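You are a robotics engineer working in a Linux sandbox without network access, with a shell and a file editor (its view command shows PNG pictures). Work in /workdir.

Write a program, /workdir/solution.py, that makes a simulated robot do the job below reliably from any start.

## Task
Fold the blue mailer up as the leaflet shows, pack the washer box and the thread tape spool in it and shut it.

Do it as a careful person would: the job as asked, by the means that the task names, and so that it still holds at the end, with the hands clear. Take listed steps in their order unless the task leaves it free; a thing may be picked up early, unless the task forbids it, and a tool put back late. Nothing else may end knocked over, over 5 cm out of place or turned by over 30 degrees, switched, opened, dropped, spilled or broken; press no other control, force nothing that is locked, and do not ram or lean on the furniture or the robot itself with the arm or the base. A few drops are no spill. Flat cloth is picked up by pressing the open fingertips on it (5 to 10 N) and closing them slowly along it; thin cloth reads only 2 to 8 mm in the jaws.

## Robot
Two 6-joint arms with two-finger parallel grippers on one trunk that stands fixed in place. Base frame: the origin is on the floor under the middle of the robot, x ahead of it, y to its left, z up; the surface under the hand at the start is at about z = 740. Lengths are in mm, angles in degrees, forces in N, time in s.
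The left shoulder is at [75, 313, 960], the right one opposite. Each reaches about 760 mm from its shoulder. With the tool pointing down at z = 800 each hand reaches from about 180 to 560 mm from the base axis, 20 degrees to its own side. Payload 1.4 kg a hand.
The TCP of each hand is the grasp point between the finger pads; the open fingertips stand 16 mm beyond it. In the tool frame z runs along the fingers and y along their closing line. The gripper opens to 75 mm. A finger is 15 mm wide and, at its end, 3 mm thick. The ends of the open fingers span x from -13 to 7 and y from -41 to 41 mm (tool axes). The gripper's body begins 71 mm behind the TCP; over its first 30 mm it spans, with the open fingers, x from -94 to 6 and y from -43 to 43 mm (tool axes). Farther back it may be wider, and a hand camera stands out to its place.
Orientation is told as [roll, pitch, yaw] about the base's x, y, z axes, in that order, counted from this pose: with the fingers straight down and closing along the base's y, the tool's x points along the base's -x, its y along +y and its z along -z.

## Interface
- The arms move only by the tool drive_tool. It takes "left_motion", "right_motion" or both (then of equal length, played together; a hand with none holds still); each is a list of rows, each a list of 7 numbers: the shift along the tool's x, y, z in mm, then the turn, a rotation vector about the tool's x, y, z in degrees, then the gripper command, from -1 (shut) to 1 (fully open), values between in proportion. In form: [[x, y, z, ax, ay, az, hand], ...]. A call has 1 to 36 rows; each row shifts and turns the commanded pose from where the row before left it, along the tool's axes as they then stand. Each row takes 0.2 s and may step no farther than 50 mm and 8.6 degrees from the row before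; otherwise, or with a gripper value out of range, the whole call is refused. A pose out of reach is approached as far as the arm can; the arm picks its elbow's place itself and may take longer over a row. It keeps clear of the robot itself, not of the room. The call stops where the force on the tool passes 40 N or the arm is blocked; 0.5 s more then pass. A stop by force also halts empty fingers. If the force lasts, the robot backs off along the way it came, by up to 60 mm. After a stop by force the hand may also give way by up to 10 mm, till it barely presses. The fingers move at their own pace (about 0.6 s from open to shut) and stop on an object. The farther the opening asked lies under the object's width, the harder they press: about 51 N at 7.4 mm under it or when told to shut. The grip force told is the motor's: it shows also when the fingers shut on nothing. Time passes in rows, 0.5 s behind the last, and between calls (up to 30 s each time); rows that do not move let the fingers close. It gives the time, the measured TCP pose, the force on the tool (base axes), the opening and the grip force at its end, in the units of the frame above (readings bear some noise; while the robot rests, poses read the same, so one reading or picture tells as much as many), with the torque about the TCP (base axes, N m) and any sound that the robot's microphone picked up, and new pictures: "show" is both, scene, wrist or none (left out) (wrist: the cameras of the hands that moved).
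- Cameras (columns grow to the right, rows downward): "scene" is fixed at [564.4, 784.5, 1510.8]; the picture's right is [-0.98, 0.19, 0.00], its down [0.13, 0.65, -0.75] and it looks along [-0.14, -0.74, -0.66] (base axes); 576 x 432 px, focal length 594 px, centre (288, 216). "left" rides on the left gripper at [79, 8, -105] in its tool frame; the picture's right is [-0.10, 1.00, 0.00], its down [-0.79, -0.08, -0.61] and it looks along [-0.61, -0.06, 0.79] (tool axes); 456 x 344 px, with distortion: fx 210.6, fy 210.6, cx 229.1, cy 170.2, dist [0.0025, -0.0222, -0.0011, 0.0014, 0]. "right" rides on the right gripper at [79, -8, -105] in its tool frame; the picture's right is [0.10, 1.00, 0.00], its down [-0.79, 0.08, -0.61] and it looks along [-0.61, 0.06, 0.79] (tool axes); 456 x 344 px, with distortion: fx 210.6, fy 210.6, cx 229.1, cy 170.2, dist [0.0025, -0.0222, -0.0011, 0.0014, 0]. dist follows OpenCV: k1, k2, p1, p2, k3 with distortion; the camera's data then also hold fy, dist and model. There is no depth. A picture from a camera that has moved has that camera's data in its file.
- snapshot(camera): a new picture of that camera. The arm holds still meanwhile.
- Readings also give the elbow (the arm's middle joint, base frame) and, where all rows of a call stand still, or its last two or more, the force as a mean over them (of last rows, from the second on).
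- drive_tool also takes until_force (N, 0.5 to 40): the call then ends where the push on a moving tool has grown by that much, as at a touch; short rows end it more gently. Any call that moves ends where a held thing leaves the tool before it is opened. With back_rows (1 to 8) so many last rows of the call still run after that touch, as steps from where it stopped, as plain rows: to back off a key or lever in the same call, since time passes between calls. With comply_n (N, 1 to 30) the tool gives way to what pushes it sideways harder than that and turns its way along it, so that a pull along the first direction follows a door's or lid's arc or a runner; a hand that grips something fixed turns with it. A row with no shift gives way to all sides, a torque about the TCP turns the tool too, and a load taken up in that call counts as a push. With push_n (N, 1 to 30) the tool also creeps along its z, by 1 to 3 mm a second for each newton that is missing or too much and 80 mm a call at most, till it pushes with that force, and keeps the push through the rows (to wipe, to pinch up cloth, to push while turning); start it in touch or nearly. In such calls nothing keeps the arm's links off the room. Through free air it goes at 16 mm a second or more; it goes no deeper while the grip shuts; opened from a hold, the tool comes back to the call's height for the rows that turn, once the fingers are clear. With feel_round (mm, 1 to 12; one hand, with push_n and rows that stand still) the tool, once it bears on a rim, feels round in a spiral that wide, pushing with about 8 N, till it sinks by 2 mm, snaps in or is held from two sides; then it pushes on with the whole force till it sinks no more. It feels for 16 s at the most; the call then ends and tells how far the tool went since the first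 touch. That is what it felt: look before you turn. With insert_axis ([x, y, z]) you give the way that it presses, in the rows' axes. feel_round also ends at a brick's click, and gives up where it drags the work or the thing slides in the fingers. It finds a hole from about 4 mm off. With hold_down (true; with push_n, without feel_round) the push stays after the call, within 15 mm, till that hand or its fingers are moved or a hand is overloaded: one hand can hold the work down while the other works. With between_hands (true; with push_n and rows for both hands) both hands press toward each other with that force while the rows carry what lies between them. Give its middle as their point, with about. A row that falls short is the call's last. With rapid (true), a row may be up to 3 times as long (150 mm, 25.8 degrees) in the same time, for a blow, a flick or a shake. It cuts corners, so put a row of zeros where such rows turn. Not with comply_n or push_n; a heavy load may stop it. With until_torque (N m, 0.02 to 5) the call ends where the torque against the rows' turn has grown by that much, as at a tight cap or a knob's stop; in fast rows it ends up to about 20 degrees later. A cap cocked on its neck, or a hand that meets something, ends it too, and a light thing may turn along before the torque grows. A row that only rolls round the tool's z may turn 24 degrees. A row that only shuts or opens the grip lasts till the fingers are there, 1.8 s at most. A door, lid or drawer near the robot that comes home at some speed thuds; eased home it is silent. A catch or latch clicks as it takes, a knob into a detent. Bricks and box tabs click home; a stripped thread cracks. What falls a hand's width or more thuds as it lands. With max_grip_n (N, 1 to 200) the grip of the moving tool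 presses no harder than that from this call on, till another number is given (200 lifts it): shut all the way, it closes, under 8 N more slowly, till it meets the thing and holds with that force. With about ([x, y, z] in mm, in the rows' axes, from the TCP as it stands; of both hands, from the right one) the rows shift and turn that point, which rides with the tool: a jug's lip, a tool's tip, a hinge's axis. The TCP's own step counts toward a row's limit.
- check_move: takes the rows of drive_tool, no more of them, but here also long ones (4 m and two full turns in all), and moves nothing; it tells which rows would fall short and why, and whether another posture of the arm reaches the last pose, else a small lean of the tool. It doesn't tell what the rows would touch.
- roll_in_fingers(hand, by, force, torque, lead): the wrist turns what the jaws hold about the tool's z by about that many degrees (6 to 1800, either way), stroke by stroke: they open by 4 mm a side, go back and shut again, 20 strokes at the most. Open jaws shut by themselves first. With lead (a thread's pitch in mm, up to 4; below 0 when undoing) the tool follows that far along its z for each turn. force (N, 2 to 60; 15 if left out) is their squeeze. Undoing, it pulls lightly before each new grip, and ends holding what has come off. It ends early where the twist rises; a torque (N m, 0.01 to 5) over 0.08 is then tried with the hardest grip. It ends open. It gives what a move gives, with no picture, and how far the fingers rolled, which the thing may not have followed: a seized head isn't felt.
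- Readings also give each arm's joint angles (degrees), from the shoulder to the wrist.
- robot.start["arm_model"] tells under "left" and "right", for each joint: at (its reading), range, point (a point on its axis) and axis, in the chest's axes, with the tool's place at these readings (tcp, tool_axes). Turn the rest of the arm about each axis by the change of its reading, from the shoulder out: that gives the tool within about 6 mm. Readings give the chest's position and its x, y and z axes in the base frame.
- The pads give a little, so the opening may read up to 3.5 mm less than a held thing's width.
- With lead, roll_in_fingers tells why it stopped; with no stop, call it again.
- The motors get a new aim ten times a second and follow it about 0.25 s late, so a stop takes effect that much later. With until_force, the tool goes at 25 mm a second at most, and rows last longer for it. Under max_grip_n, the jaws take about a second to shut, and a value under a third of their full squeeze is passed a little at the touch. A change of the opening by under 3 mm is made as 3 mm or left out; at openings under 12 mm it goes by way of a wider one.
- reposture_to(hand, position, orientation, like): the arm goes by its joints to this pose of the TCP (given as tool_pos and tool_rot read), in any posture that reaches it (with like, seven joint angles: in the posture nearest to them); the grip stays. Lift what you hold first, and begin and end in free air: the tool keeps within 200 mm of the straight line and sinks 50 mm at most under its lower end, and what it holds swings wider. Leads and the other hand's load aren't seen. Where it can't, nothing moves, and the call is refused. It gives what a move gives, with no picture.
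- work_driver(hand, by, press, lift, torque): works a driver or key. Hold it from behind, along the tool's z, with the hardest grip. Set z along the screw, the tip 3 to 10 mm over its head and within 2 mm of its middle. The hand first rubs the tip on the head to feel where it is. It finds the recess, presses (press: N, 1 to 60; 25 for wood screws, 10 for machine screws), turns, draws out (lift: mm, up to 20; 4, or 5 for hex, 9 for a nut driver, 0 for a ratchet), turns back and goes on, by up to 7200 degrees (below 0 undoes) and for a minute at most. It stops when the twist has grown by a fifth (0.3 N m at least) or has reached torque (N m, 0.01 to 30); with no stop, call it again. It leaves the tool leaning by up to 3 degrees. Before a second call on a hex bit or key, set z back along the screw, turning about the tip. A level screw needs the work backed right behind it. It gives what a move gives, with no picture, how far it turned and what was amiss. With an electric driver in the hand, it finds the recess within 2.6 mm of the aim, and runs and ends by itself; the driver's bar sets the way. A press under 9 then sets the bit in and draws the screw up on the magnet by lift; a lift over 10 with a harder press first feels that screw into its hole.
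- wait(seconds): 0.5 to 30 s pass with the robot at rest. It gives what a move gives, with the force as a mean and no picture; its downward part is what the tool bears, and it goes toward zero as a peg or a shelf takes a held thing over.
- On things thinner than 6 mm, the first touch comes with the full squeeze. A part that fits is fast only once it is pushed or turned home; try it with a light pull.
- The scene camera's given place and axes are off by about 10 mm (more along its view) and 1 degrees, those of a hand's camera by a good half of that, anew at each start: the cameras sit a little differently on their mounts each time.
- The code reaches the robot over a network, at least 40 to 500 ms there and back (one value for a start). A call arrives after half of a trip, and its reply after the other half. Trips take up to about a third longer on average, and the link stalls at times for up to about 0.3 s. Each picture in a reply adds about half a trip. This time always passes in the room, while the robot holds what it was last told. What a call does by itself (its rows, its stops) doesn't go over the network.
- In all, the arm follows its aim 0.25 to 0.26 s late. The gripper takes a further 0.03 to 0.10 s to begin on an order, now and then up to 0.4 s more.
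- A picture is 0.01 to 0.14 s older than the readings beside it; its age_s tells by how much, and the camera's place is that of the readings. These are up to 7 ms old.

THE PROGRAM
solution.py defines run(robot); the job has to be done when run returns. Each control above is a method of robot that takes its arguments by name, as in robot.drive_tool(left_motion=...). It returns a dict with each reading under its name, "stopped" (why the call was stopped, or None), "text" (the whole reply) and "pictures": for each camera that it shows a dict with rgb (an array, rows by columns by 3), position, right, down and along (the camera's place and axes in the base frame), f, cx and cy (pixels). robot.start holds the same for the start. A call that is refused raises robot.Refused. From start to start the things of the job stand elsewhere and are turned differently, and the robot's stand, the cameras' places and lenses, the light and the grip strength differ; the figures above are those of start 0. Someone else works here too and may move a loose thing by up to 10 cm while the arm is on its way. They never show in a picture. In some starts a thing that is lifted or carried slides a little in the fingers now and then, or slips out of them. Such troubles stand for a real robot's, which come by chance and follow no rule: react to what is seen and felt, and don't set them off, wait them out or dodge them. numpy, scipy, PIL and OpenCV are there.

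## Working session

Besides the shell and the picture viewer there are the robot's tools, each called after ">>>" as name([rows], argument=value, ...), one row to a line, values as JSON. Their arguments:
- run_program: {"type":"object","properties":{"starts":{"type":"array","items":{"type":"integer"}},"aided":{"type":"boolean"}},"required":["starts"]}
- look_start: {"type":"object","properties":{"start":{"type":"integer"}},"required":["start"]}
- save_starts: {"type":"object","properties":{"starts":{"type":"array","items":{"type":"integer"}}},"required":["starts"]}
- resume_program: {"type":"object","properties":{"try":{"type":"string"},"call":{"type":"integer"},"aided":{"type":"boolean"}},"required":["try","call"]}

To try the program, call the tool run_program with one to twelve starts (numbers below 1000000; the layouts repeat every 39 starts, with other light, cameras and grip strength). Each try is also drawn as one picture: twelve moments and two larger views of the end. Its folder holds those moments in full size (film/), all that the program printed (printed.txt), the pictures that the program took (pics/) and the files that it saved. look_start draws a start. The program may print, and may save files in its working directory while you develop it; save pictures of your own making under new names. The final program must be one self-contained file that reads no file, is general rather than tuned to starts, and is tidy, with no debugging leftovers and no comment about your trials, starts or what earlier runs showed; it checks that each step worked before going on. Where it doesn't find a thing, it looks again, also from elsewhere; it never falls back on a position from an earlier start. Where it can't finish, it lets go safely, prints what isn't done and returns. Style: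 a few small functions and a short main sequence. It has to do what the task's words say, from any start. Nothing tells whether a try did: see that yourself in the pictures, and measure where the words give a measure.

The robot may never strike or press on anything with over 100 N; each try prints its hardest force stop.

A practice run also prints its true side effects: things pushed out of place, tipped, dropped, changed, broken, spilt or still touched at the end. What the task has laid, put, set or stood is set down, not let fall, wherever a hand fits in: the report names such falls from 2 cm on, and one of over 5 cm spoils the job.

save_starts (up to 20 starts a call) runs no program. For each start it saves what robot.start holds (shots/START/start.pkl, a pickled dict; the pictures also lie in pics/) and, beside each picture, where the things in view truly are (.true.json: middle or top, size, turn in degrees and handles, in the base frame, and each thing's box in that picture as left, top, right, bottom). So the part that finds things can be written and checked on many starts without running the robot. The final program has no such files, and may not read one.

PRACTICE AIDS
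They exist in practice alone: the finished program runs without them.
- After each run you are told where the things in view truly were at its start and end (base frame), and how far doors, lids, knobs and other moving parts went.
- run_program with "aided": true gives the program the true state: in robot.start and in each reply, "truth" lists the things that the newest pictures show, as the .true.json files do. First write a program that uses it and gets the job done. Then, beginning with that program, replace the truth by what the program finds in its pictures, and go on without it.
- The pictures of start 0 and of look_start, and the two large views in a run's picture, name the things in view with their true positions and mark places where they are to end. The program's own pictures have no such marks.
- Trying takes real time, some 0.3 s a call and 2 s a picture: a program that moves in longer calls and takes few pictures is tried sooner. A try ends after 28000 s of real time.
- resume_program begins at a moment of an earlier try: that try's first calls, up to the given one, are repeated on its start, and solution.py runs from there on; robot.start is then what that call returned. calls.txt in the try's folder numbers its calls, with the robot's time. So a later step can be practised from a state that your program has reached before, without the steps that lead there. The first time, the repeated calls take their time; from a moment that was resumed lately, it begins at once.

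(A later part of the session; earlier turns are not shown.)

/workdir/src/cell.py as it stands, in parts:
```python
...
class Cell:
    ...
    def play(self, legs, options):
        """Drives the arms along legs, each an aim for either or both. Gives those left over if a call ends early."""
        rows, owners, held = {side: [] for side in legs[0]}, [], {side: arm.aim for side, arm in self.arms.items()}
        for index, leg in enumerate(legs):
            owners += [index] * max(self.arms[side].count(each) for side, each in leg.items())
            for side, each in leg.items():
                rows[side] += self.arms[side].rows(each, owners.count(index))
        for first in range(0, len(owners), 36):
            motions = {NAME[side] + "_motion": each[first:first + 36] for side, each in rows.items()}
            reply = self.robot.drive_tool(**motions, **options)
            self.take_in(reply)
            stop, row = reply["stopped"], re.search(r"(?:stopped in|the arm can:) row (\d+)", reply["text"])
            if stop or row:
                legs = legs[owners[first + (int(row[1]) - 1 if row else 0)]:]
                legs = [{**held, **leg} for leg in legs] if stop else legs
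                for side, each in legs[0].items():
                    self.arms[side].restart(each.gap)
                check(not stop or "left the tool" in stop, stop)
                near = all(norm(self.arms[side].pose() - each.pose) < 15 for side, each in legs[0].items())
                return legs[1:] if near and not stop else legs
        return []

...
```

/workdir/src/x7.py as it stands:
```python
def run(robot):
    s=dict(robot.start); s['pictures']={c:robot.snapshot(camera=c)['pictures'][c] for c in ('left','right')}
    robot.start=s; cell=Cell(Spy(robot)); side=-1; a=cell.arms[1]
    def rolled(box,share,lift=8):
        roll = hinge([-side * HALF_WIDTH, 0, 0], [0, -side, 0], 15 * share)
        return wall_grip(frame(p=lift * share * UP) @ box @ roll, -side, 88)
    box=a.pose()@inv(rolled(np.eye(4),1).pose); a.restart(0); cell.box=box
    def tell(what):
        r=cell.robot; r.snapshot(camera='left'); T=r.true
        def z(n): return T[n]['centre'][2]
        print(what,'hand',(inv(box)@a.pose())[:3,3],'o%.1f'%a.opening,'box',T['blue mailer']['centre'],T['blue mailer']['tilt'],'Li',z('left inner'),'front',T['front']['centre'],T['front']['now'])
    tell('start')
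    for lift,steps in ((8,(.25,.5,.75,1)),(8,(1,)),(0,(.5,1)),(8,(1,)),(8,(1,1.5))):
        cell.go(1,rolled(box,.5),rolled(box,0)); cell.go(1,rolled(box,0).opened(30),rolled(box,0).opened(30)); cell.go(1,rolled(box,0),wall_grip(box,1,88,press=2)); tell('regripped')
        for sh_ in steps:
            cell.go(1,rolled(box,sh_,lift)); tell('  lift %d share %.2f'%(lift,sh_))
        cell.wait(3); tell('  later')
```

>>> resume_program(try="101_start336", call=117)

```text
start 336: the program ran to its end; ended at 405 s after 2 calls; force stops 0; side effects: returns front is still touched; returns right inner is still touched; picture: runs/102_start336/film.png
truly, at the start (base frame, mm): blue mailer middle [295.0, -96.0, 741.0], turned -130.0 degrees; washer box middle [470.0, 124.0, 749.0], turned 88.0 degrees; blue mailer inside top [298.0, -99.0, 743.0], turned -130.0 degrees; thread tape spool middle [530.0, -3.0, 748.0], turned 36.0 degrees; blue mailer back wall middle [358.0, -150.0, 741.0], turned to -0.0 degrees (shut 90.0, open 0.0); blue mailer lid middle [420.0, -203.0, 741.0], turned to -0.0 degrees (shut 90.0, open 0.0); blue mailer right back ear middle [286.0, -232.0, 741.0], turned to 0.0 degrees (shut 90.0, open 0.0); blue mailer left back ear middle [427.0, -67.0, 741.0], turned to 0.0 degrees (shut 90.0, open 0.0); blue mailer right lid wing middle [357.0, -278.0, 741.0], turned to 0.0 degrees (shut 90.0, open 0.0); blue mailer left lid wing middle [484.0, -129.0, 741.0], turned to 0.0 degrees (shut 90.0, open 0.0); blue mailer right outer wall middle [219.0, -186.0, 741.0], turned to -0.0 degrees (shut 90.0, open 0.0); blue mailer tuck flap middle [479.0, -253.0, 741.0], turned to -0.0 degrees (shut 90.0, open 0.0); blue mailer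 left outer wall middle [371.0, -7.0, 741.0], turned to -0.0 degrees (shut 90.0, open 0.0); blue mailer right wall top middle [198.0, -210.0, 741.0], turned to 0.0 degrees (shut 90.0, open 0.0); blue mailer front wall middle [232.0, -43.0, 741.0], turned to 0.0 degrees (shut 90.0, open 0.0); blue mailer left wall top middle [392.0, 18.0, 741.0], turned to 0.0 degrees (shut 90.0, open 0.0)
truly, at the end (base frame, mm): blue mailer middle [397.0, 4.0, 742.0], turned -89.0 degrees; washer box middle [575.0, 258.0, 749.0], turned 176.0 degrees; thread tape spool middle [636.0, 159.0, 748.0], turned 42.0 degrees; blue mailer right inner wall middle [398.0, -85.0, 834.0], turned to 6.1 degrees (shut 90.0, open 0.0); blue mailer right wall top middle [398.0, -89.0, 803.0], turned to 6.9 degrees (shut 90.0, open 0.0); blue mailer front wall middle [342.0, 3.0, 770.0], turned to 88.9 degrees (shut 90.0, open 0.0); blue mailer left inner wall middle [396.0, 85.0, 771.0], turned to 86.4 degrees (shut 90.0, open 0.0); blue mailer left wall top middle [396.0, 89.0, 799.0], turned to 92.9 degrees (shut 90.0, open 0.0); blue mailer left outer wall middle [396.0, 92.0, 771.0], turned to 89.5 degrees (shut 90.0, open 0.0); blue mailer right outer wall middle [398.0, -87.0, 771.0], turned to 85.7 degrees (shut 90.0, open 0.0); blue mailer right lid wing middle [452.0, -94.0, 853.0], turned to -0.6 degrees (shut 90.0, open 0.0); blue mailer right front ear middle [367.0, -82.0, 770.0], turned to 89.1 degrees (shut 90.0, open 0.0); blue mailer right back ear middle [428.0, -81.0, 769.0], turned to 90.6 degrees (shut 90.0, open 0.0); blue mailer back wall middle [451.0, 4.0, 771.0], turned to 90.3 degrees (shut 90.0, open 0.0); blue mailer left lid wing middle [449.0, 102.0, 853.0], turned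 to 0.3 degrees (shut 90.0, open 0.0); blue mailer lid middle [450.0, 4.0, 852.0], turned to -0.2 degrees (shut 90.0, open 0.0)
truly, parts that move: blue mailer back wall turns from 90 (shut) to 0 (open) degrees: -0 at the start, -0 to 137.7 on the way, 90.3 at the end; blue mailer lid turns from 90 (shut) to 0 (open) degrees: -0 at the start, -0.8 to 2.4 on the way, -0.2 at the end; blue mailer right back ear turns from 90 (shut) to 0 (open) degrees: 0 at the start, -4.4 to 154.5 on the way, 90.6 at the end; blue mailer left back ear turns from 90 (shut) to 0 (open) degrees: 0 at the start, -1.2 to 153.4 on the way, 89.5 at the end; blue mailer right lid wing turns from 90 (shut) to 0 (open) degrees: 0 at the start, -1.5 to 0.3 on the way, -0.6 at the end; blue mailer left lid wing turns from 90 (shut) to 0 (open) degrees: 0 at the start, 0 to 0.4 on the way, 0.3 at the end; blue mailer right outer wall turns from 90 (shut) to 0 (open) degrees: -0 at the start, -0 to 85.7 on the way, 85.7 at the end; blue mailer tuck flap turns from 90 (shut) to 0 (open) degrees: -0 at the start, -1.3 to 0.3 on the way, -1.3 at the end
left_tool_pos [338.6, 60.2, 786.6]
right_tool_pos [388.8, -111.5, 832.2]
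right_tool_rot [59.3, -20.5, -25.8]
right_opening 53.6
left_opening 2.6
right_contact_force [-2.4, -2.8, 2.2]
text time_s: 403.4
left_tool_pos: [338.6, 60.2, 786.6]
left_tool_rot: [-3.1, -38.2, -85.6]
left_contact_force: [-3.6, 4.0, 4.3]
left_ft_torque: [-0.27, -0.1, -0.04]
left_opening: 2.6
left_grasp_force: 53.1
left_joint angles: [31.2, 25.2, 0.0, 126.2, 6.7, 57.8, -49.
```

>>> resume_program(try="101_start336", call=122)

```text
start 336: the program ran to its end; ended at 419 s after 2 calls; force stops 1, the hardest at 40 N; side effects: returns front is still touched; returns right side is still touched; returns right inner is still touched; picture: runs/103_start336/film.png
truly, at the start (base frame, mm): blue mailer middle [295.0, -96.0, 741.0], turned -130.0 degrees; washer box middle [470.0, 124.0, 749.0], turned 88.0 degrees; blue mailer inside top [298.0, -99.0, 743.0], turned -130.0 degrees; thread tape spool middle [530.0, -3.0, 748.0], turned 36.0 degrees; blue mailer back wall middle [358.0, -150.0, 741.0], turned to -0.0 degrees (shut 90.0, open 0.0); blue mailer lid middle [420.0, -203.0, 741.0], turned to -0.0 degrees (shut 90.0, open 0.0); blue mailer right back ear middle [286.0, -232.0, 741.0], turned to 0.0 degrees (shut 90.0, open 0.0); blue mailer left back ear middle [427.0, -67.0, 741.0], turned to 0.0 degrees (shut 90.0, open 0.0); blue mailer right lid wing middle [357.0, -278.0, 741.0], turned to 0.0 degrees (shut 90.0, open 0.0); blue mailer left lid wing middle [484.0, -129.0, 741.0], turned to 0.0 degrees (shut 90.0, open 0.0); blue mailer right outer wall middle [219.0, -186.0, 741.0], turned to -0.0 degrees (shut 90.0, open 0.0); blue mailer tuck flap middle [479.0, -253.0, 741.0], turned to -0.0 degrees (shut 90.0, open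 0.0); blue mailer left outer wall middle [371.0, -7.0, 741.0], turned to -0.0 degrees (shut 90.0, open 0.0); blue mailer right wall top middle [198.0, -210.0, 741.0], turned to 0.0 degrees (shut 90.0, open 0.0); blue mailer front wall middle [232.0, -43.0, 741.0], turned to 0.0 degrees (shut 90.0, open 0.0); blue mailer left wall top middle [392.0, 18.0, 741.0], turned to 0.0 degrees (shut 90.0, open 0.0)
truly, at the end (base frame, mm): blue mailer middle [383.0, -29.0, 778.0], turned -93.0 degrees; washer box middle [575.0, 258.0, 749.0], turned 176.0 degrees; thread tape spool middle [636.0, 159.0, 748.0], turned 42.0 degrees; blue mailer right inner wall middle [378.0, -77.0, 865.0], turned to 41.0 degrees (shut 90.0, open 0.0); blue mailer right front ear middle [348.0, -96.0, 835.0], turned to 88.3 degrees (shut 90.0, open 0.0); blue mailer right outer wall middle [377.0, -110.0, 841.0], turned to 66.5 degrees (shut 90.0, open 0.0); blue mailer right wall top middle [376.0, -107.0, 872.0], turned to 66.7 degrees (shut 90.0, open 0.0); blue mailer right back ear middle [408.0, -98.0, 838.0], turned to 89.0 degrees (shut 90.0, open 0.0); blue mailer front wall middle [329.0, -15.0, 802.0], turned to 91.3 degrees (shut 90.0, open 0.0); blue mailer left wall top middle [386.0, 72.0, 798.0], turned to 92.7 degrees (shut 90.0, open 0.0); blue mailer left inner wall middle [386.0, 58.0, 773.0], turned to 86.6 degrees (shut 90.0, open 0.0); blue mailer left outer wall middle [387.0, 64.0, 770.0], turned to 89.5 degrees (shut 90.0, open 0.0); blue mailer right lid wing middle [429.0, -78.0, 920.0], turned to -0.6 degrees (shut 90.0, open 0.0); blue mailer back wall middle [436.0, -19.0, 807.0], turned to 90.3 degrees (shut 90.0, open 0.0); blue mailer lid middle [434.0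, 12.0, 882.0], turned to -0.2 degrees (shut 90.0, open 0.0); blue mailer left lid wing middle [439.0, 103.0, 844.0], turned to 0.3 degrees (shut 90.0, open 0.0)
truly, parts that move: blue mailer back wall turns from 90 (shut) to 0 (open) degrees: -0 at the start, -0 to 90.4 on the way, 90.3 at the end; blue mailer lid turns from 90 (shut) to 0 (open) degrees: -0 at the start, -0.2 to -0 on the way, -0.2 at the end; blue mailer right back ear turns from 90 (shut) to 0 (open) degrees: 0 at the start, 0 to 90.6 on the way, 89 at the end; blue mailer left back ear turns from 90 (shut) to 0 (open) degrees: 0 at the start, 0 to 0 on the way, 0 at the end; blue mailer right lid wing turns from 90 (shut) to 0 (open) degrees: 0 at the start, -0.6 to 0 on the way, -0.6 at the end; blue mailer left lid wing turns from 90 (shut) to 0 (open) degrees: 0 at the start, 0 to 0.3 on the way, 0.3 at the end; blue mailer right outer wall turns from 90 (shut) to 0 (open) degrees: -0 at the start, -0 to 90.4 on the way, 66.5 at the end; blue mailer tuck flap turns from 90 (shut) to 0 (open) degrees: -0 at the start, -0 to -0 on the way, -0 at the end
left_tool_pos [331.7, 47.5, 797.4]
right_tool_pos [368.4, -75.4, 857.2]
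right_tool_rot [-2.4, -34.3, 0.9]
right_opening 61.5
left_opening 2.6
right_contact_force [2.9, -1.6, -7.0]
text time_s: 418.0
left_tool_pos: [331.7, 47.5, 797.4]
left_tool_rot: [-4.8, -42.4, -87.1]
left_contact_force: [-3.1, 2.2, 4.3]
left_ft_torque: [-0.34, -0.31, -0.19]
left_opening: 2.6
left_grasp_force: 53.0
left_joint angles: [31.5, 24.3, 0.0, 126.0, 6.9, 53.0, -49
```

>>> resume_program(try="101_start336", call=121)

```text
start 336: the program ran to its end; ended at 416 s after 2 calls; force stops 1, the hardest at 40 N; side effects: returns is still touched; returns front is still touched; returns right side is still touched; returns right inner is still touched; picture: runs/104_start336/film.png
truly, at the start (base frame, mm): blue mailer middle [295.0, -96.0, 741.0], turned -130.0 degrees; washer box middle [470.0, 124.0, 749.0], turned 88.0 degrees; blue mailer inside top [298.0, -99.0, 743.0], turned -130.0 degrees; thread tape spool middle [530.0, -3.0, 748.0], turned 36.0 degrees; blue mailer back wall middle [358.0, -150.0, 741.0], turned to -0.0 degrees (shut 90.0, open 0.0); blue mailer lid middle [420.0, -203.0, 741.0], turned to -0.0 degrees (shut 90.0, open 0.0); blue mailer right back ear middle [286.0, -232.0, 741.0], turned to 0.0 degrees (shut 90.0, open 0.0); blue mailer left back ear middle [427.0, -67.0, 741.0], turned to 0.0 degrees (shut 90.0, open 0.0); blue mailer right lid wing middle [357.0, -278.0, 741.0], turned to 0.0 degrees (shut 90.0, open 0.0); blue mailer left lid wing middle [484.0, -129.0, 741.0], turned to 0.0 degrees (shut 90.0, open 0.0); blue mailer right outer wall middle [219.0, -186.0, 741.0], turned to -0.0 degrees (shut 90.0, open 0.0); blue mailer tuck flap middle [479.0, -253.0, 741.0], turned to -0.0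 degrees (shut 90.0, open 0.0); blue mailer left outer wall middle [371.0, -7.0, 741.0], turned to -0.0 degrees (shut 90.0, open 0.0); blue mailer right wall top middle [198.0, -210.0, 741.0], turned to 0.0 degrees (shut 90.0, open 0.0); blue mailer front wall middle [232.0, -43.0, 741.0], turned to 0.0 degrees (shut 90.0, open 0.0); blue mailer left wall top middle [392.0, 18.0, 741.0], turned to 0.0 degrees (shut 90.0, open 0.0)
truly, at the end (base frame, mm): blue mailer middle [397.0, 3.0, 741.0], turned -89.0 degrees; washer box middle [575.0, 258.0, 749.0], turned 176.0 degrees; thread tape spool middle [636.0, 159.0, 748.0], turned 42.0 degrees; blue mailer right inner wall middle [398.0, -65.0, 774.0], turned to 54.0 degrees (shut 90.0, open 0.0); blue mailer right outer wall middle [398.0, -86.0, 771.0], turned to 88.8 degrees (shut 90.0, open 0.0); blue mailer right wall top middle [398.0, -83.0, 799.0], turned to 97.7 degrees (shut 90.0, open 0.0); blue mailer front wall middle [342.0, 3.0, 770.0], turned to 88.9 degrees (shut 90.0, open 0.0); blue mailer left inner wall middle [396.0, 85.0, 771.0], turned to 86.4 degrees (shut 90.0, open 0.0); blue mailer left wall top middle [396.0, 89.0, 799.0], turned to 92.9 degrees (shut 90.0, open 0.0); blue mailer left outer wall middle [396.0, 92.0, 771.0], turned to 89.5 degrees (shut 90.0, open 0.0); blue mailer back wall middle [451.0, 4.0, 771.0], turned to 90.3 degrees (shut 90.0, open 0.0); blue mailer right lid wing middle [452.0, -94.0, 853.0], turned to -0.6 degrees (shut 90.0, open 0.0); blue mailer lid middle [450.0, 4.0, 852.0], turned to -0.2 degrees (shut 90.0, open 0.0); blue mailer left lid wing middle [449.0, 102.0, 853.0], turned to 0.3 degrees (shut 90.0, open 0.0); blue mailer tuck flap middle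 [451.0, 4.0, 930.0], turned to -1.3 degrees (shut 90.0, open 0.0); yellow dish towel middle [727.0, -79.0, 769.0], its own corners [[770.0, -197.0, 746.0], [733.0, -95.0, 741.0], [706.0, 11.0, 741.0], [792.0, -57.0, 741.0]], 16% lying open
truly, parts that move: blue mailer back wall turns from 90 (shut) to 0 (open) degrees: -0 at the start, -0 to 90.4 on the way, 90.3 at the end; blue mailer lid turns from 90 (shut) to 0 (open) degrees: -0 at the start, -0.2 to -0 on the way, -0.2 at the end; blue mailer right back ear turns from 90 (shut) to 0 (open) degrees: 0 at the start, 0 to 90.6 on the way, 89.4 at the end; blue mailer left back ear turns from 90 (shut) to 0 (open) degrees: 0 at the start, 0 to 0 on the way, 0 at the end; blue mailer right lid wing turns from 90 (shut) to 0 (open) degrees: 0 at the start, -0.6 to 0 on the way, -0.6 at the end; blue mailer left lid wing turns from 90 (shut) to 0 (open) degrees: 0 at the start, 0 to 0.3 on the way, 0.3 at the end; blue mailer right outer wall turns from 90 (shut) to 0 (open) degrees: -0 at the start, -0 to 90.4 on the way, 88.8 at the end; blue mailer tuck flap turns from 90 (shut) to 0 (open) degrees: -0 at the start, -1.3 to -0 on the way, -1.3 at the end
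left_tool_pos [339.1, 59.9, 787.1]
right_tool_pos [392.6, -64.6, 763.4]
right_tool_rot [-0.9, -33.5, 2.6]
right_opening 36.5
left_opening 2.6
right_contact_force [-0.3, -0.4, 0.9]
text time_s: 414.9
left_tool_pos: [339.1, 59.9, 787.1]
left_tool_rot: [-3.1, -38.3, -85.5]
left_contact_force: [0.1, 0.7, 0.6]
left_ft_torque: [-0.03, -0.05, -0.01]
left_opening: 2.6
left_grasp_force: 53.1
left_joint angles: [31.2, 25.2, 0.0, 126.0, 6.8, 57.7, -48.
```

```bash
cd /workdir; sed -n 212,262p src/core.py; cut -c1-200 runs/101_start338/calls.txt | sed -n 98,175p | sed 's/drive_tool/d/; s/snapshot/S/; s/ s / /' | tr '\n' ';'
```

```text
class Arm:
    """Turns aims into rows, making up for the joints' misreading, friction and softness."""

    def __init__(self, side, reply):
        self.side, self.name, self.errors, self.lead, self.cast = side, NAME[side], np.zeros(15), np.zeros(6), .31
        self.read(reply)
        self.restart(min(self.opening, 75))
        self.mount = self.told_mount = inv(self.reading) @ camera_frame(reply["pictures"][self.name])

    def read(self, reply):
        R = Rotation.from_euler("xyz", reply[self.name + "_tool_rot"], degrees=True).as_matrix()
        self.reading = frame(R @ np.diag([-1, 1, -1]), reply[self.name + "_tool_pos"]) @ TIP
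        self.q, self.opening = inverse(self.side, self.reading), reply[self.name + "_opening"]

    def restart(self, gap, lead=0):
        """Goes on from where the arm is, which is commanded to be so far ahead."""
        self.command, self.wanted, self.aim = forward(self.side, self.q + lead)[0], self.q, Aim(self.pose(), gap)

    def stand(self):
        """How the whole arm truly stands off its place."""
        return frame(p=shoulder(self.side)) @ twist(self.errors[6:12]) @ frame(p=-shoulder(self.side))

    def pose(self, q=None):
        return self.stand() @ forward(self.side, (self.q if q is None else q) + self.errors[:6])[0]

    def joints(self, pose):
        q = inverse(self.side, inv(self.stand()) @ pose, cos(10)) - self.errors[:6]
        return np.clip(q, *(JOINT_RANGE + [1, -1]).T)

    def count(self, aim):
        """How many rows the way to this aim takes."""
        way = inv(self.pose(self.wanted)) @ aim.pose
        turned = max(norm(rotvec(way[:3, :3])), *abs(self.joints(aim.pose) - self.wanted)[4:])
        return int(max(norm(way[:3, 3]) / aim.pace, turned / min(7, aim.pace / 2),
                       norm(aim.load[:3] - self.aim.load[:3]) / 3)) + 1

    def rows(self, aim, count):
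        """So many rows that lead the joints, the load and the gap evenly to this aim."""
        start, end = np.r_[self.wanted, self.aim.load, self.aim.gap], np.r_[self.joints(aim.pose), aim.load, aim.gap]
        rows = []
        for q, load, gap in (np.split(v, [6, 12]) for v in np.linspace(start, end, count + 1)[1:]):
            self.lead = np.clip(self.lead + 4 * (q - self.wanted), -JOINT_LAG, JOINT_LAG)
            strain = forward(self.side, q)[1].T @ load / JOINT_STIFFNESS
            step = untwist(TIP @ inv(self.command) @ forward(self.side, q + self.lead + strain)[0] @ inv(TIP))
            step /= max(1, norm(step[:3]) / 49, norm(step[3:]) / 8.5)
            self.command, self.wanted = self.command @ inv(TIP) @ twist(step) @ TIP, q
            rows.append(np.r_[step, np.clip(gap / 37.5 - 1, -1, 1)].tolist())
        self.aim = aim
        return rows
98 295.2 S;99 295.7 S;100 302.7 d;101 303.2 S;102 309.8 d;103 316.4 wait;104 321.3 d;105 321.7 S;106 328.8 d;107 335.5 wait;108 340.3 d;109 340.7 S;110 342.8 d;111 343.3 S;112 346.4 d;113 347.8 d;114 350.4 d;115 353.6 d;116 358.8 d;117 364.7 d;118 366.9 d;119 371.5 wait;120 372.7 d;121 374.9 d;122 376.3 d;123 380.3 d;124 381.9 d;125 388.4 d;126 390.5 wait;127 396.6 d;128 402.4 d;129 402.9 S;130 403.3 S;131 410.7 d;132 411.1 S;133 413.4 d;134 413.8 S;135 416.8 d;136 418.3 d;137 420.9 d;138 423.6 d;139 425.7 d;140 430.3 wait;141 432.1 d;142 435.1 d;143 439.1 d;144 441.0 d;145 447.2 d;146 449.4 wait;147 455.3 d;148 460.5 d;149 461.0 S;150 461.4 S;151 464.7 d;152 466.7 d;153 467.1 S;154 468.9 d;155 469.4 S;156 471.6 d;157 474.9 d;158 477.9 d;159 478.3 S;160 478.8 S;161 483.2 d;162 485.4 d;163 487.7 d;164 491.3 d;165 491.7 S;166 492.2 S;167 495.5 d;168 497.2 d;169 497.6 S;170 499.1 d;171 499.5 S;172 501.7 d;173 505.4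 d;174 508.2 d;175 508.6 S;
```

```bash
cd /workdir; for s in 338 337; do python3 - <<E
L=[l.split() for l in open('runs/101_start$s/calls.txt') if l[0].isdigit()]
t=0;o=[]
for n,tt,_,k in (l[:4] for l in L):
    o.append((f"[{n}]" if int(n)%10==0 else "")+({'drive_tool':'%.1f'%(float(tt)-t),'snapshot':'S','wait':'W'}[k])); t=float(tt)
print(' '.join(o)); print()
E
done
```

```text
4.0 S S 1.7 S S 3.1 S S [10]7.0 S 1.6 S 2.3 3.0 1.7 1.6 2.3 3.7 [20]S 1.7 S 2.3 3.5 3.1 1.9 2.3 7.9 1.4 [30]S S 8.2 S S 8.0 S S 9.2 0.9 [40]S S 7.5 2.4 3.1 2.6 3.1 S S 9.3 [50]1.7 S S 4.6 S S 3.5 S S 5.8 [60]S S 5.9 S S 3.5 S S 7.9 7.8 [70]4.3 W 4.9 3.6 7.8 0.9 W 3.9 5.2 S [80]S 7.8 3.6 W 6.6 S S 7.9 S 6.6 [90]W 4.8 S 7.1 W 4.6 S 5.6 S S [100]7.0 S 6.6 W 4.9 S 7.1 W 4.8 S [110]2.1 S 3.1 1.4 2.6 3.2 5.2 5.9 2.2 W [120]1.2 2.2 1.4 4.0 1.6 6.5 W 6.1 5.8 S [130]S 7.4 S 2.3 S 3.0 1.5 2.6 2.7 2.1 [140]W 1.8 3.0 4.0 1.9 6.2 W 5.9 5.2 S [150]S 3.3 2.0 S 1.8 S 2.2 3.3 3.0 S [160]S 4.4 2.2 2.3 3.6 S S 3.3 1.7 S [170]1.5 S 2.2 3.7 2.8 S S 3.7 2.0 2.3 [180]3.1 S S 7.8 S 5.4 1.2 1.7 1.5 W [190]2.2 3.1 S 5.3 1.1 0.8 0.8 0.9 0.8 1.0 [200]1.1 0.8 W 2.0 3.5 S 6.9 S S 8.1 [210]S 5.3 1.6 1.7 1.0 W 2.2 3.2 S 7.1 [220]S S 7.9 S S 2.2 S S 3.2 S [230]S 2.5 1.5 S S 2.5 S S 3.3 1.4 [240]W 6.0 1.4 S S 2.4

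3.0 S S 1.6 S S 3.1 S S [10]6.9 S 1.7 S 2.2 3.1 1.6 1.6 2.0 1.9 [20]S 4.3 S 2.3 3.4 3.8 1.8 2.0 7.9 1.8 [30]S S 9.2 S S 4.6 S S 3.6 S [40]S 5.7 S S 6.2 S S 3.4 S S [50]8.0 7.9 4.2 W 4.8 3.6 7.9 0.8 W 3.8 [60]5.2 S S 7.6 3.7 W 6.7 S S 7.6 [70]S 6.6 W 4.8 S 7.2 W 4.8 S 5.7 [80]S S 7.1 S 6.4 W 4.8 S 7.1 W [90]4.9 S 2.0 S 3.0 1.4 2.6 3.1 4.8 5.9 [100]1.6 W 1.7 2.1 1.0 4.0 2.5 4.0 1.9 6.4 [110]W 6.0 5.8 S S 7.1 S 2.1 S 3.0 [120]1.5 2.6 2.6 2.2 W 1.7 2.7 1.0 4.0 1.6 [130]6.5 W 6.0 5.0 S S 3.3 2.5 S 1.6 [140]S 2.2 3.2 3.1 S S 4.2 2.2 2.3 3.2 [150]S S 3.4 1.6 S 1.5 S 2.1 3.2 2.8 [160]S S 3.7 2.2 2.3 3.0 S S 8.1 S [170]5.2 1.2 1.7 1.0 W 2.2 3.0 S 5.5 1.0 [180]0.8 0.8 0.8 0.8 1.0 1.1 0.8 W 2.0 3.4 [190]S 7.0 S S 8.1 S 5.3 1.2 1.6 1.5 [200]W 2.2 3.2 S 7.0 S S 7.0 S S [210]2.2 S S 3.2 S S 2.5 S S 3.4 [220]1.2 W 5.4 1.4 S S 2.3
```

View /workdir/runs/101_start338/film.png

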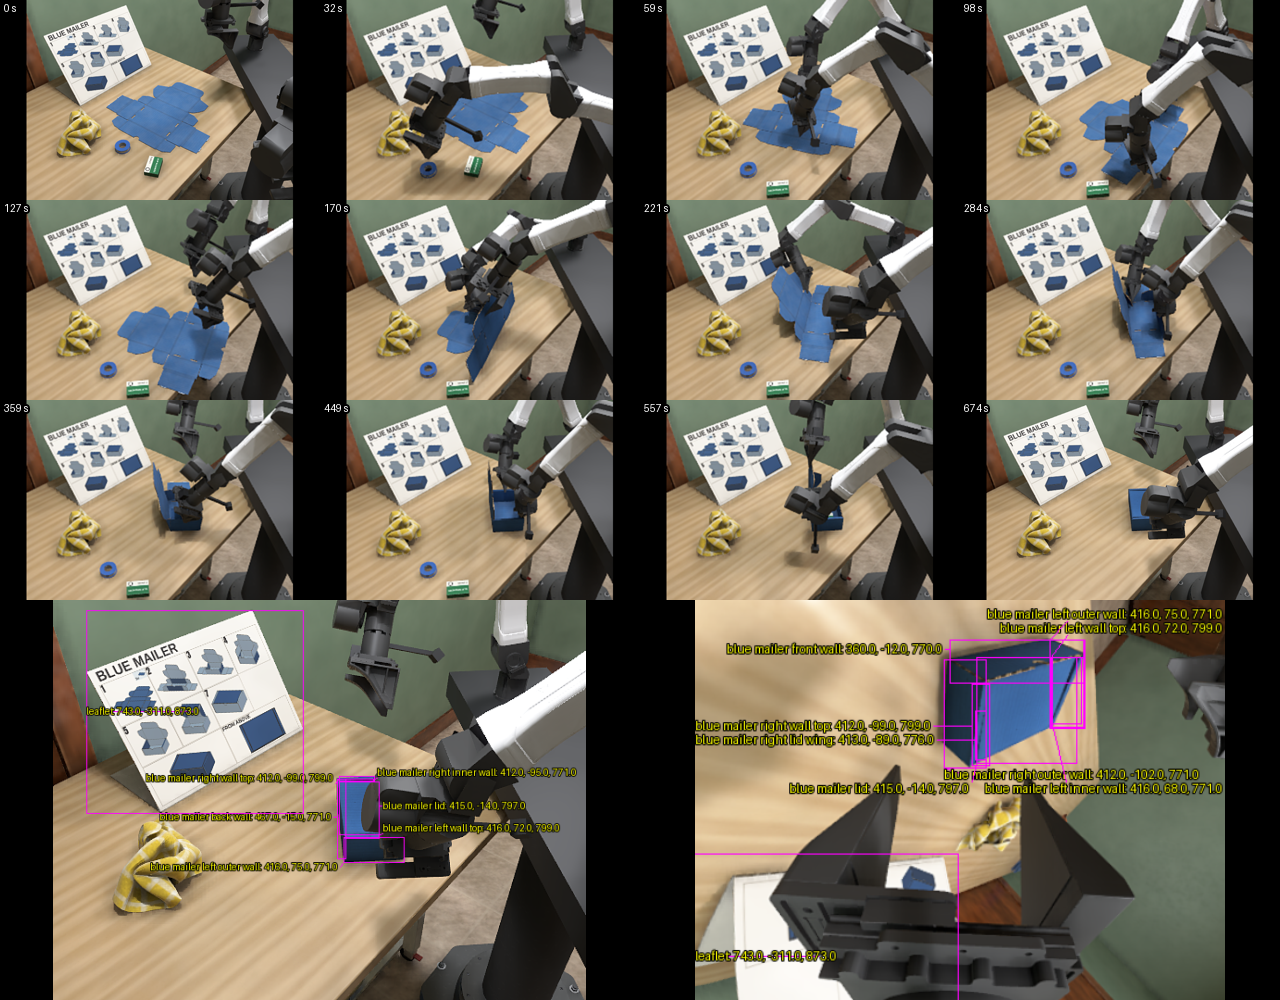

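```bash
cd /workdir; cat > solution.py <<'E'
def run(robot):
    print(robot.start.get("stopped"))
    t=robot.start["text"]; print(t[:900]); print(t[-300:])
E
cat runs/104_start336/printed.txt | head -3
```

```text
left_tool_pos [339.1, 59.9, 787.1]
right_tool_pos [392.6, -64.6, 763.4]
right_tool_rot [-0.9, -33.5, 2.6]
```

>>> resume_program(try="101_start338", call=42)

```text
start 338: the program ran to its end; ended at 98 s after 0 calls; force stops 1, the hardest at 40 N; side effects: returns right inner is still touched; picture: runs/105_start338/film.png
truly, at the start (base frame, mm): blue mailer middle [530.0, 16.0, 741.0], turned 140.0 degrees; washer box middle [545.0, 233.0, 749.0], turned 72.0 degrees; blue mailer inside top [527.0, 13.0, 743.0], turned 140.0 degrees; thread tape spool middle [647.0, 142.0, 748.0], turned 33.0 degrees; blue mailer right lid wing middle [349.0, -49.0, 741.0], turned to 0.0 degrees (shut 90.0, open 0.0); blue mailer tuck flap middle [375.0, -171.0, 741.0], turned to -0.0 degrees (shut 90.0, open 0.0); blue mailer lid middle [425.0, -111.0, 741.0], turned to -0.0 degrees (shut 90.0, open 0.0); blue mailer right back ear middle [394.0, 22.0, 741.0], turned to 0.0 degrees (shut 90.0, open 0.0); blue mailer back wall middle [477.0, -48.0, 741.0], turned to -0.0 degrees (shut 90.0, open 0.0); blue mailer left lid wing middle [500.0, -174.0, 741.0], turned to 0.0 degrees (shut 90.0, open 0.0); blue mailer right wall top middle [414.0, 111.0, 741.0], turned to 0.0 degrees (shut 90.0, open 0.0); blue mailer right outer wall middle [439.0, 91.0, 741.0], turned to -0.0 degrees (shut 90.0, open 0.0); blue mailer right inner wall middle [390.0, 132.0, 741.0], turned to 0.0 degrees (shut 90.0, open 0.0); blue mailer left back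 ear middle [561.0, -117.0, 741.0], turned to 0.0 degrees (shut 90.0, open 0.0); blue mailer right front ear middle [498.0, 148.0, 741.0], turned to -0.0 degrees (shut 90.0, open 0.0)
truly, at the end (base frame, mm): blue mailer middle [418.0, 106.0, 742.0], turned -128.0 degrees; washer box middle [595.0, 311.0, 749.0], turned 1.0 degrees; blue mailer inside top [421.0, 104.0, 743.0], turned -128.0 degrees; thread tape spool middle [688.0, 234.0, 748.0], turned 28.0 degrees; blue mailer right wall top middle [326.0, -12.0, 741.0], turned to -0.3 degrees (shut 90.0, open 0.0); blue mailer right inner wall middle [306.0, -37.0, 741.0], turned to 0.3 degrees (shut 90.0, open 0.0); blue mailer left front ear middle [421.0, 242.0, 742.0], turned to 0.1 degrees (shut 90.0, open 0.0); blue mailer right outer wall middle [346.0, 14.0, 742.0], turned to -0.0 degrees (shut 90.0, open 0.0); blue mailer left wall top middle [511.0, 224.0, 742.0], turned to 0.9 degrees (shut 90.0, open 0.0); blue mailer left outer wall middle [491.0, 199.0, 742.0], turned to 0.3 degrees (shut 90.0, open 0.0); blue mailer left inner wall middle [530.0, 249.0, 743.0], turned to 0.7 degrees (shut 90.0, open 0.0); blue mailer right back ear middle [415.0, -30.0, 742.0], turned to 0.2 degrees (shut 90.0, open 0.0); blue mailer right front ear middle [287.0, 71.0, 742.0], turned to 0.4 degrees (shut 90.0, open 0.0); blue mailer front wall middle [353.0, 157.0, 742.0], turned to 0.0 degrees (shut 90.0, open 0.0); blue mailer left back ear middle [550.0, 141.0, 742.0], turned to 0.0 degrees (shut 90.0, open 0.0); blue mailer right lid wing middle [488.0, -73.0, 742.0], turned to 0.7 degrees (shut 90.0, open 0.0)
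truly, parts that move: blue mailer right lid wing turns from 90 (shut) to 0 (open) degrees: 0 at the start, 0 to 0.7 on the way, 0.7 at the end; blue mailer tuck flap turns from 90 (shut) to 0 (open) degrees: -0 at the start, -0 to 0.5 on the way, 0.5 at the end; blue mailer lid turns from 90 (shut) to 0 (open) degrees: -0 at the start, -0.1 to -0 on the way, -0.1 at the end; blue mailer right back ear turns from 90 (shut) to 0 (open) degrees: 0 at the start, 0 to 0.2 on the way, 0.2 at the end; blue mailer back wall turns from 90 (shut) to 0 (open) degrees: -0 at the start, -0 to 0.1 on the way, 0.1 at the end; blue mailer left lid wing turns from 90 (shut) to 0 (open) degrees: 0 at the start, 0 to 0.1 on the way, 0.1 at the end; blue mailer right wall top turns from 90 (shut) to 0 (open) degrees: 0 at the start, -0.3 to 0 on the way, -0.3 at the end; blue mailer right outer wall turns from 90 (shut) to 0 (open) degrees: -0 at the start, -0 to 0.2 on the way, -0 at the end
stopped in row 28 (left hand): the force on the tool passed its limit at 40 N (the readings are from after the stop); the commanded pose is now the measured one
time_s: 98.3
left_tool_pos: [454.5, 264.3, 761.9]
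left_tool_rot: [0.3, -17.1, -73.4]
left_contact_force: [1.6, 0.6, 1.4]
left_ft_torque: [-0.04, -0.02, -0.01]
left_opening: 0.0
left_grasp_force: 0.0
left_joint angles: [4.3, 39.2, 0.0, 103.1, 31.1, 74.1, -68.1]
left_elbow: [246.1, 286.1, 1165.2]
right_tool_pos: [325.5, -18.3, 760.9]
right_tool_rot: [4.3, -15.7, 70.5]
right_contact_force: [-1.5, -0.7, 2.1]
right_ft_torque: [-0.01, -0.1, -0.04]
right_opening: 0.0
right_grasp_force: 43.6
right_joint angles: [44.9, 37.9, 0.0, 106.3, 23.4, 79.4, -25.0]
right_elbow: [189.0, -171.2, 1168.0]
left joints allow a turn about the tool's z of: [40.0, -190.0]
right joints allow a turn about the tool's z of: [150.0, -90.0]
chest position: [-0.3, -0.0, 960.0]
chest axes: [[1.0, 0.0, 0.0001], [0.0, 1.0, 0.0], [-0.0001, 0.0, 1.0]]
stops so far: 1, the hardest at 40 N
stopped in row 28 (left hand): the forc
t position: [-0.3, -0.0, 960.0]
chest axes: [[1.0, 0.0, 0.0001], [0.0, 1.0, 0.0], [-0.0001, 0.0, 1.0]]
stops so far: 1, the hardest at 40 N
stopped in row 28 (left hand): the force on the tool passed its limit at 40 N (the readings are from after the stop); the commanded pose is now the measured one
```

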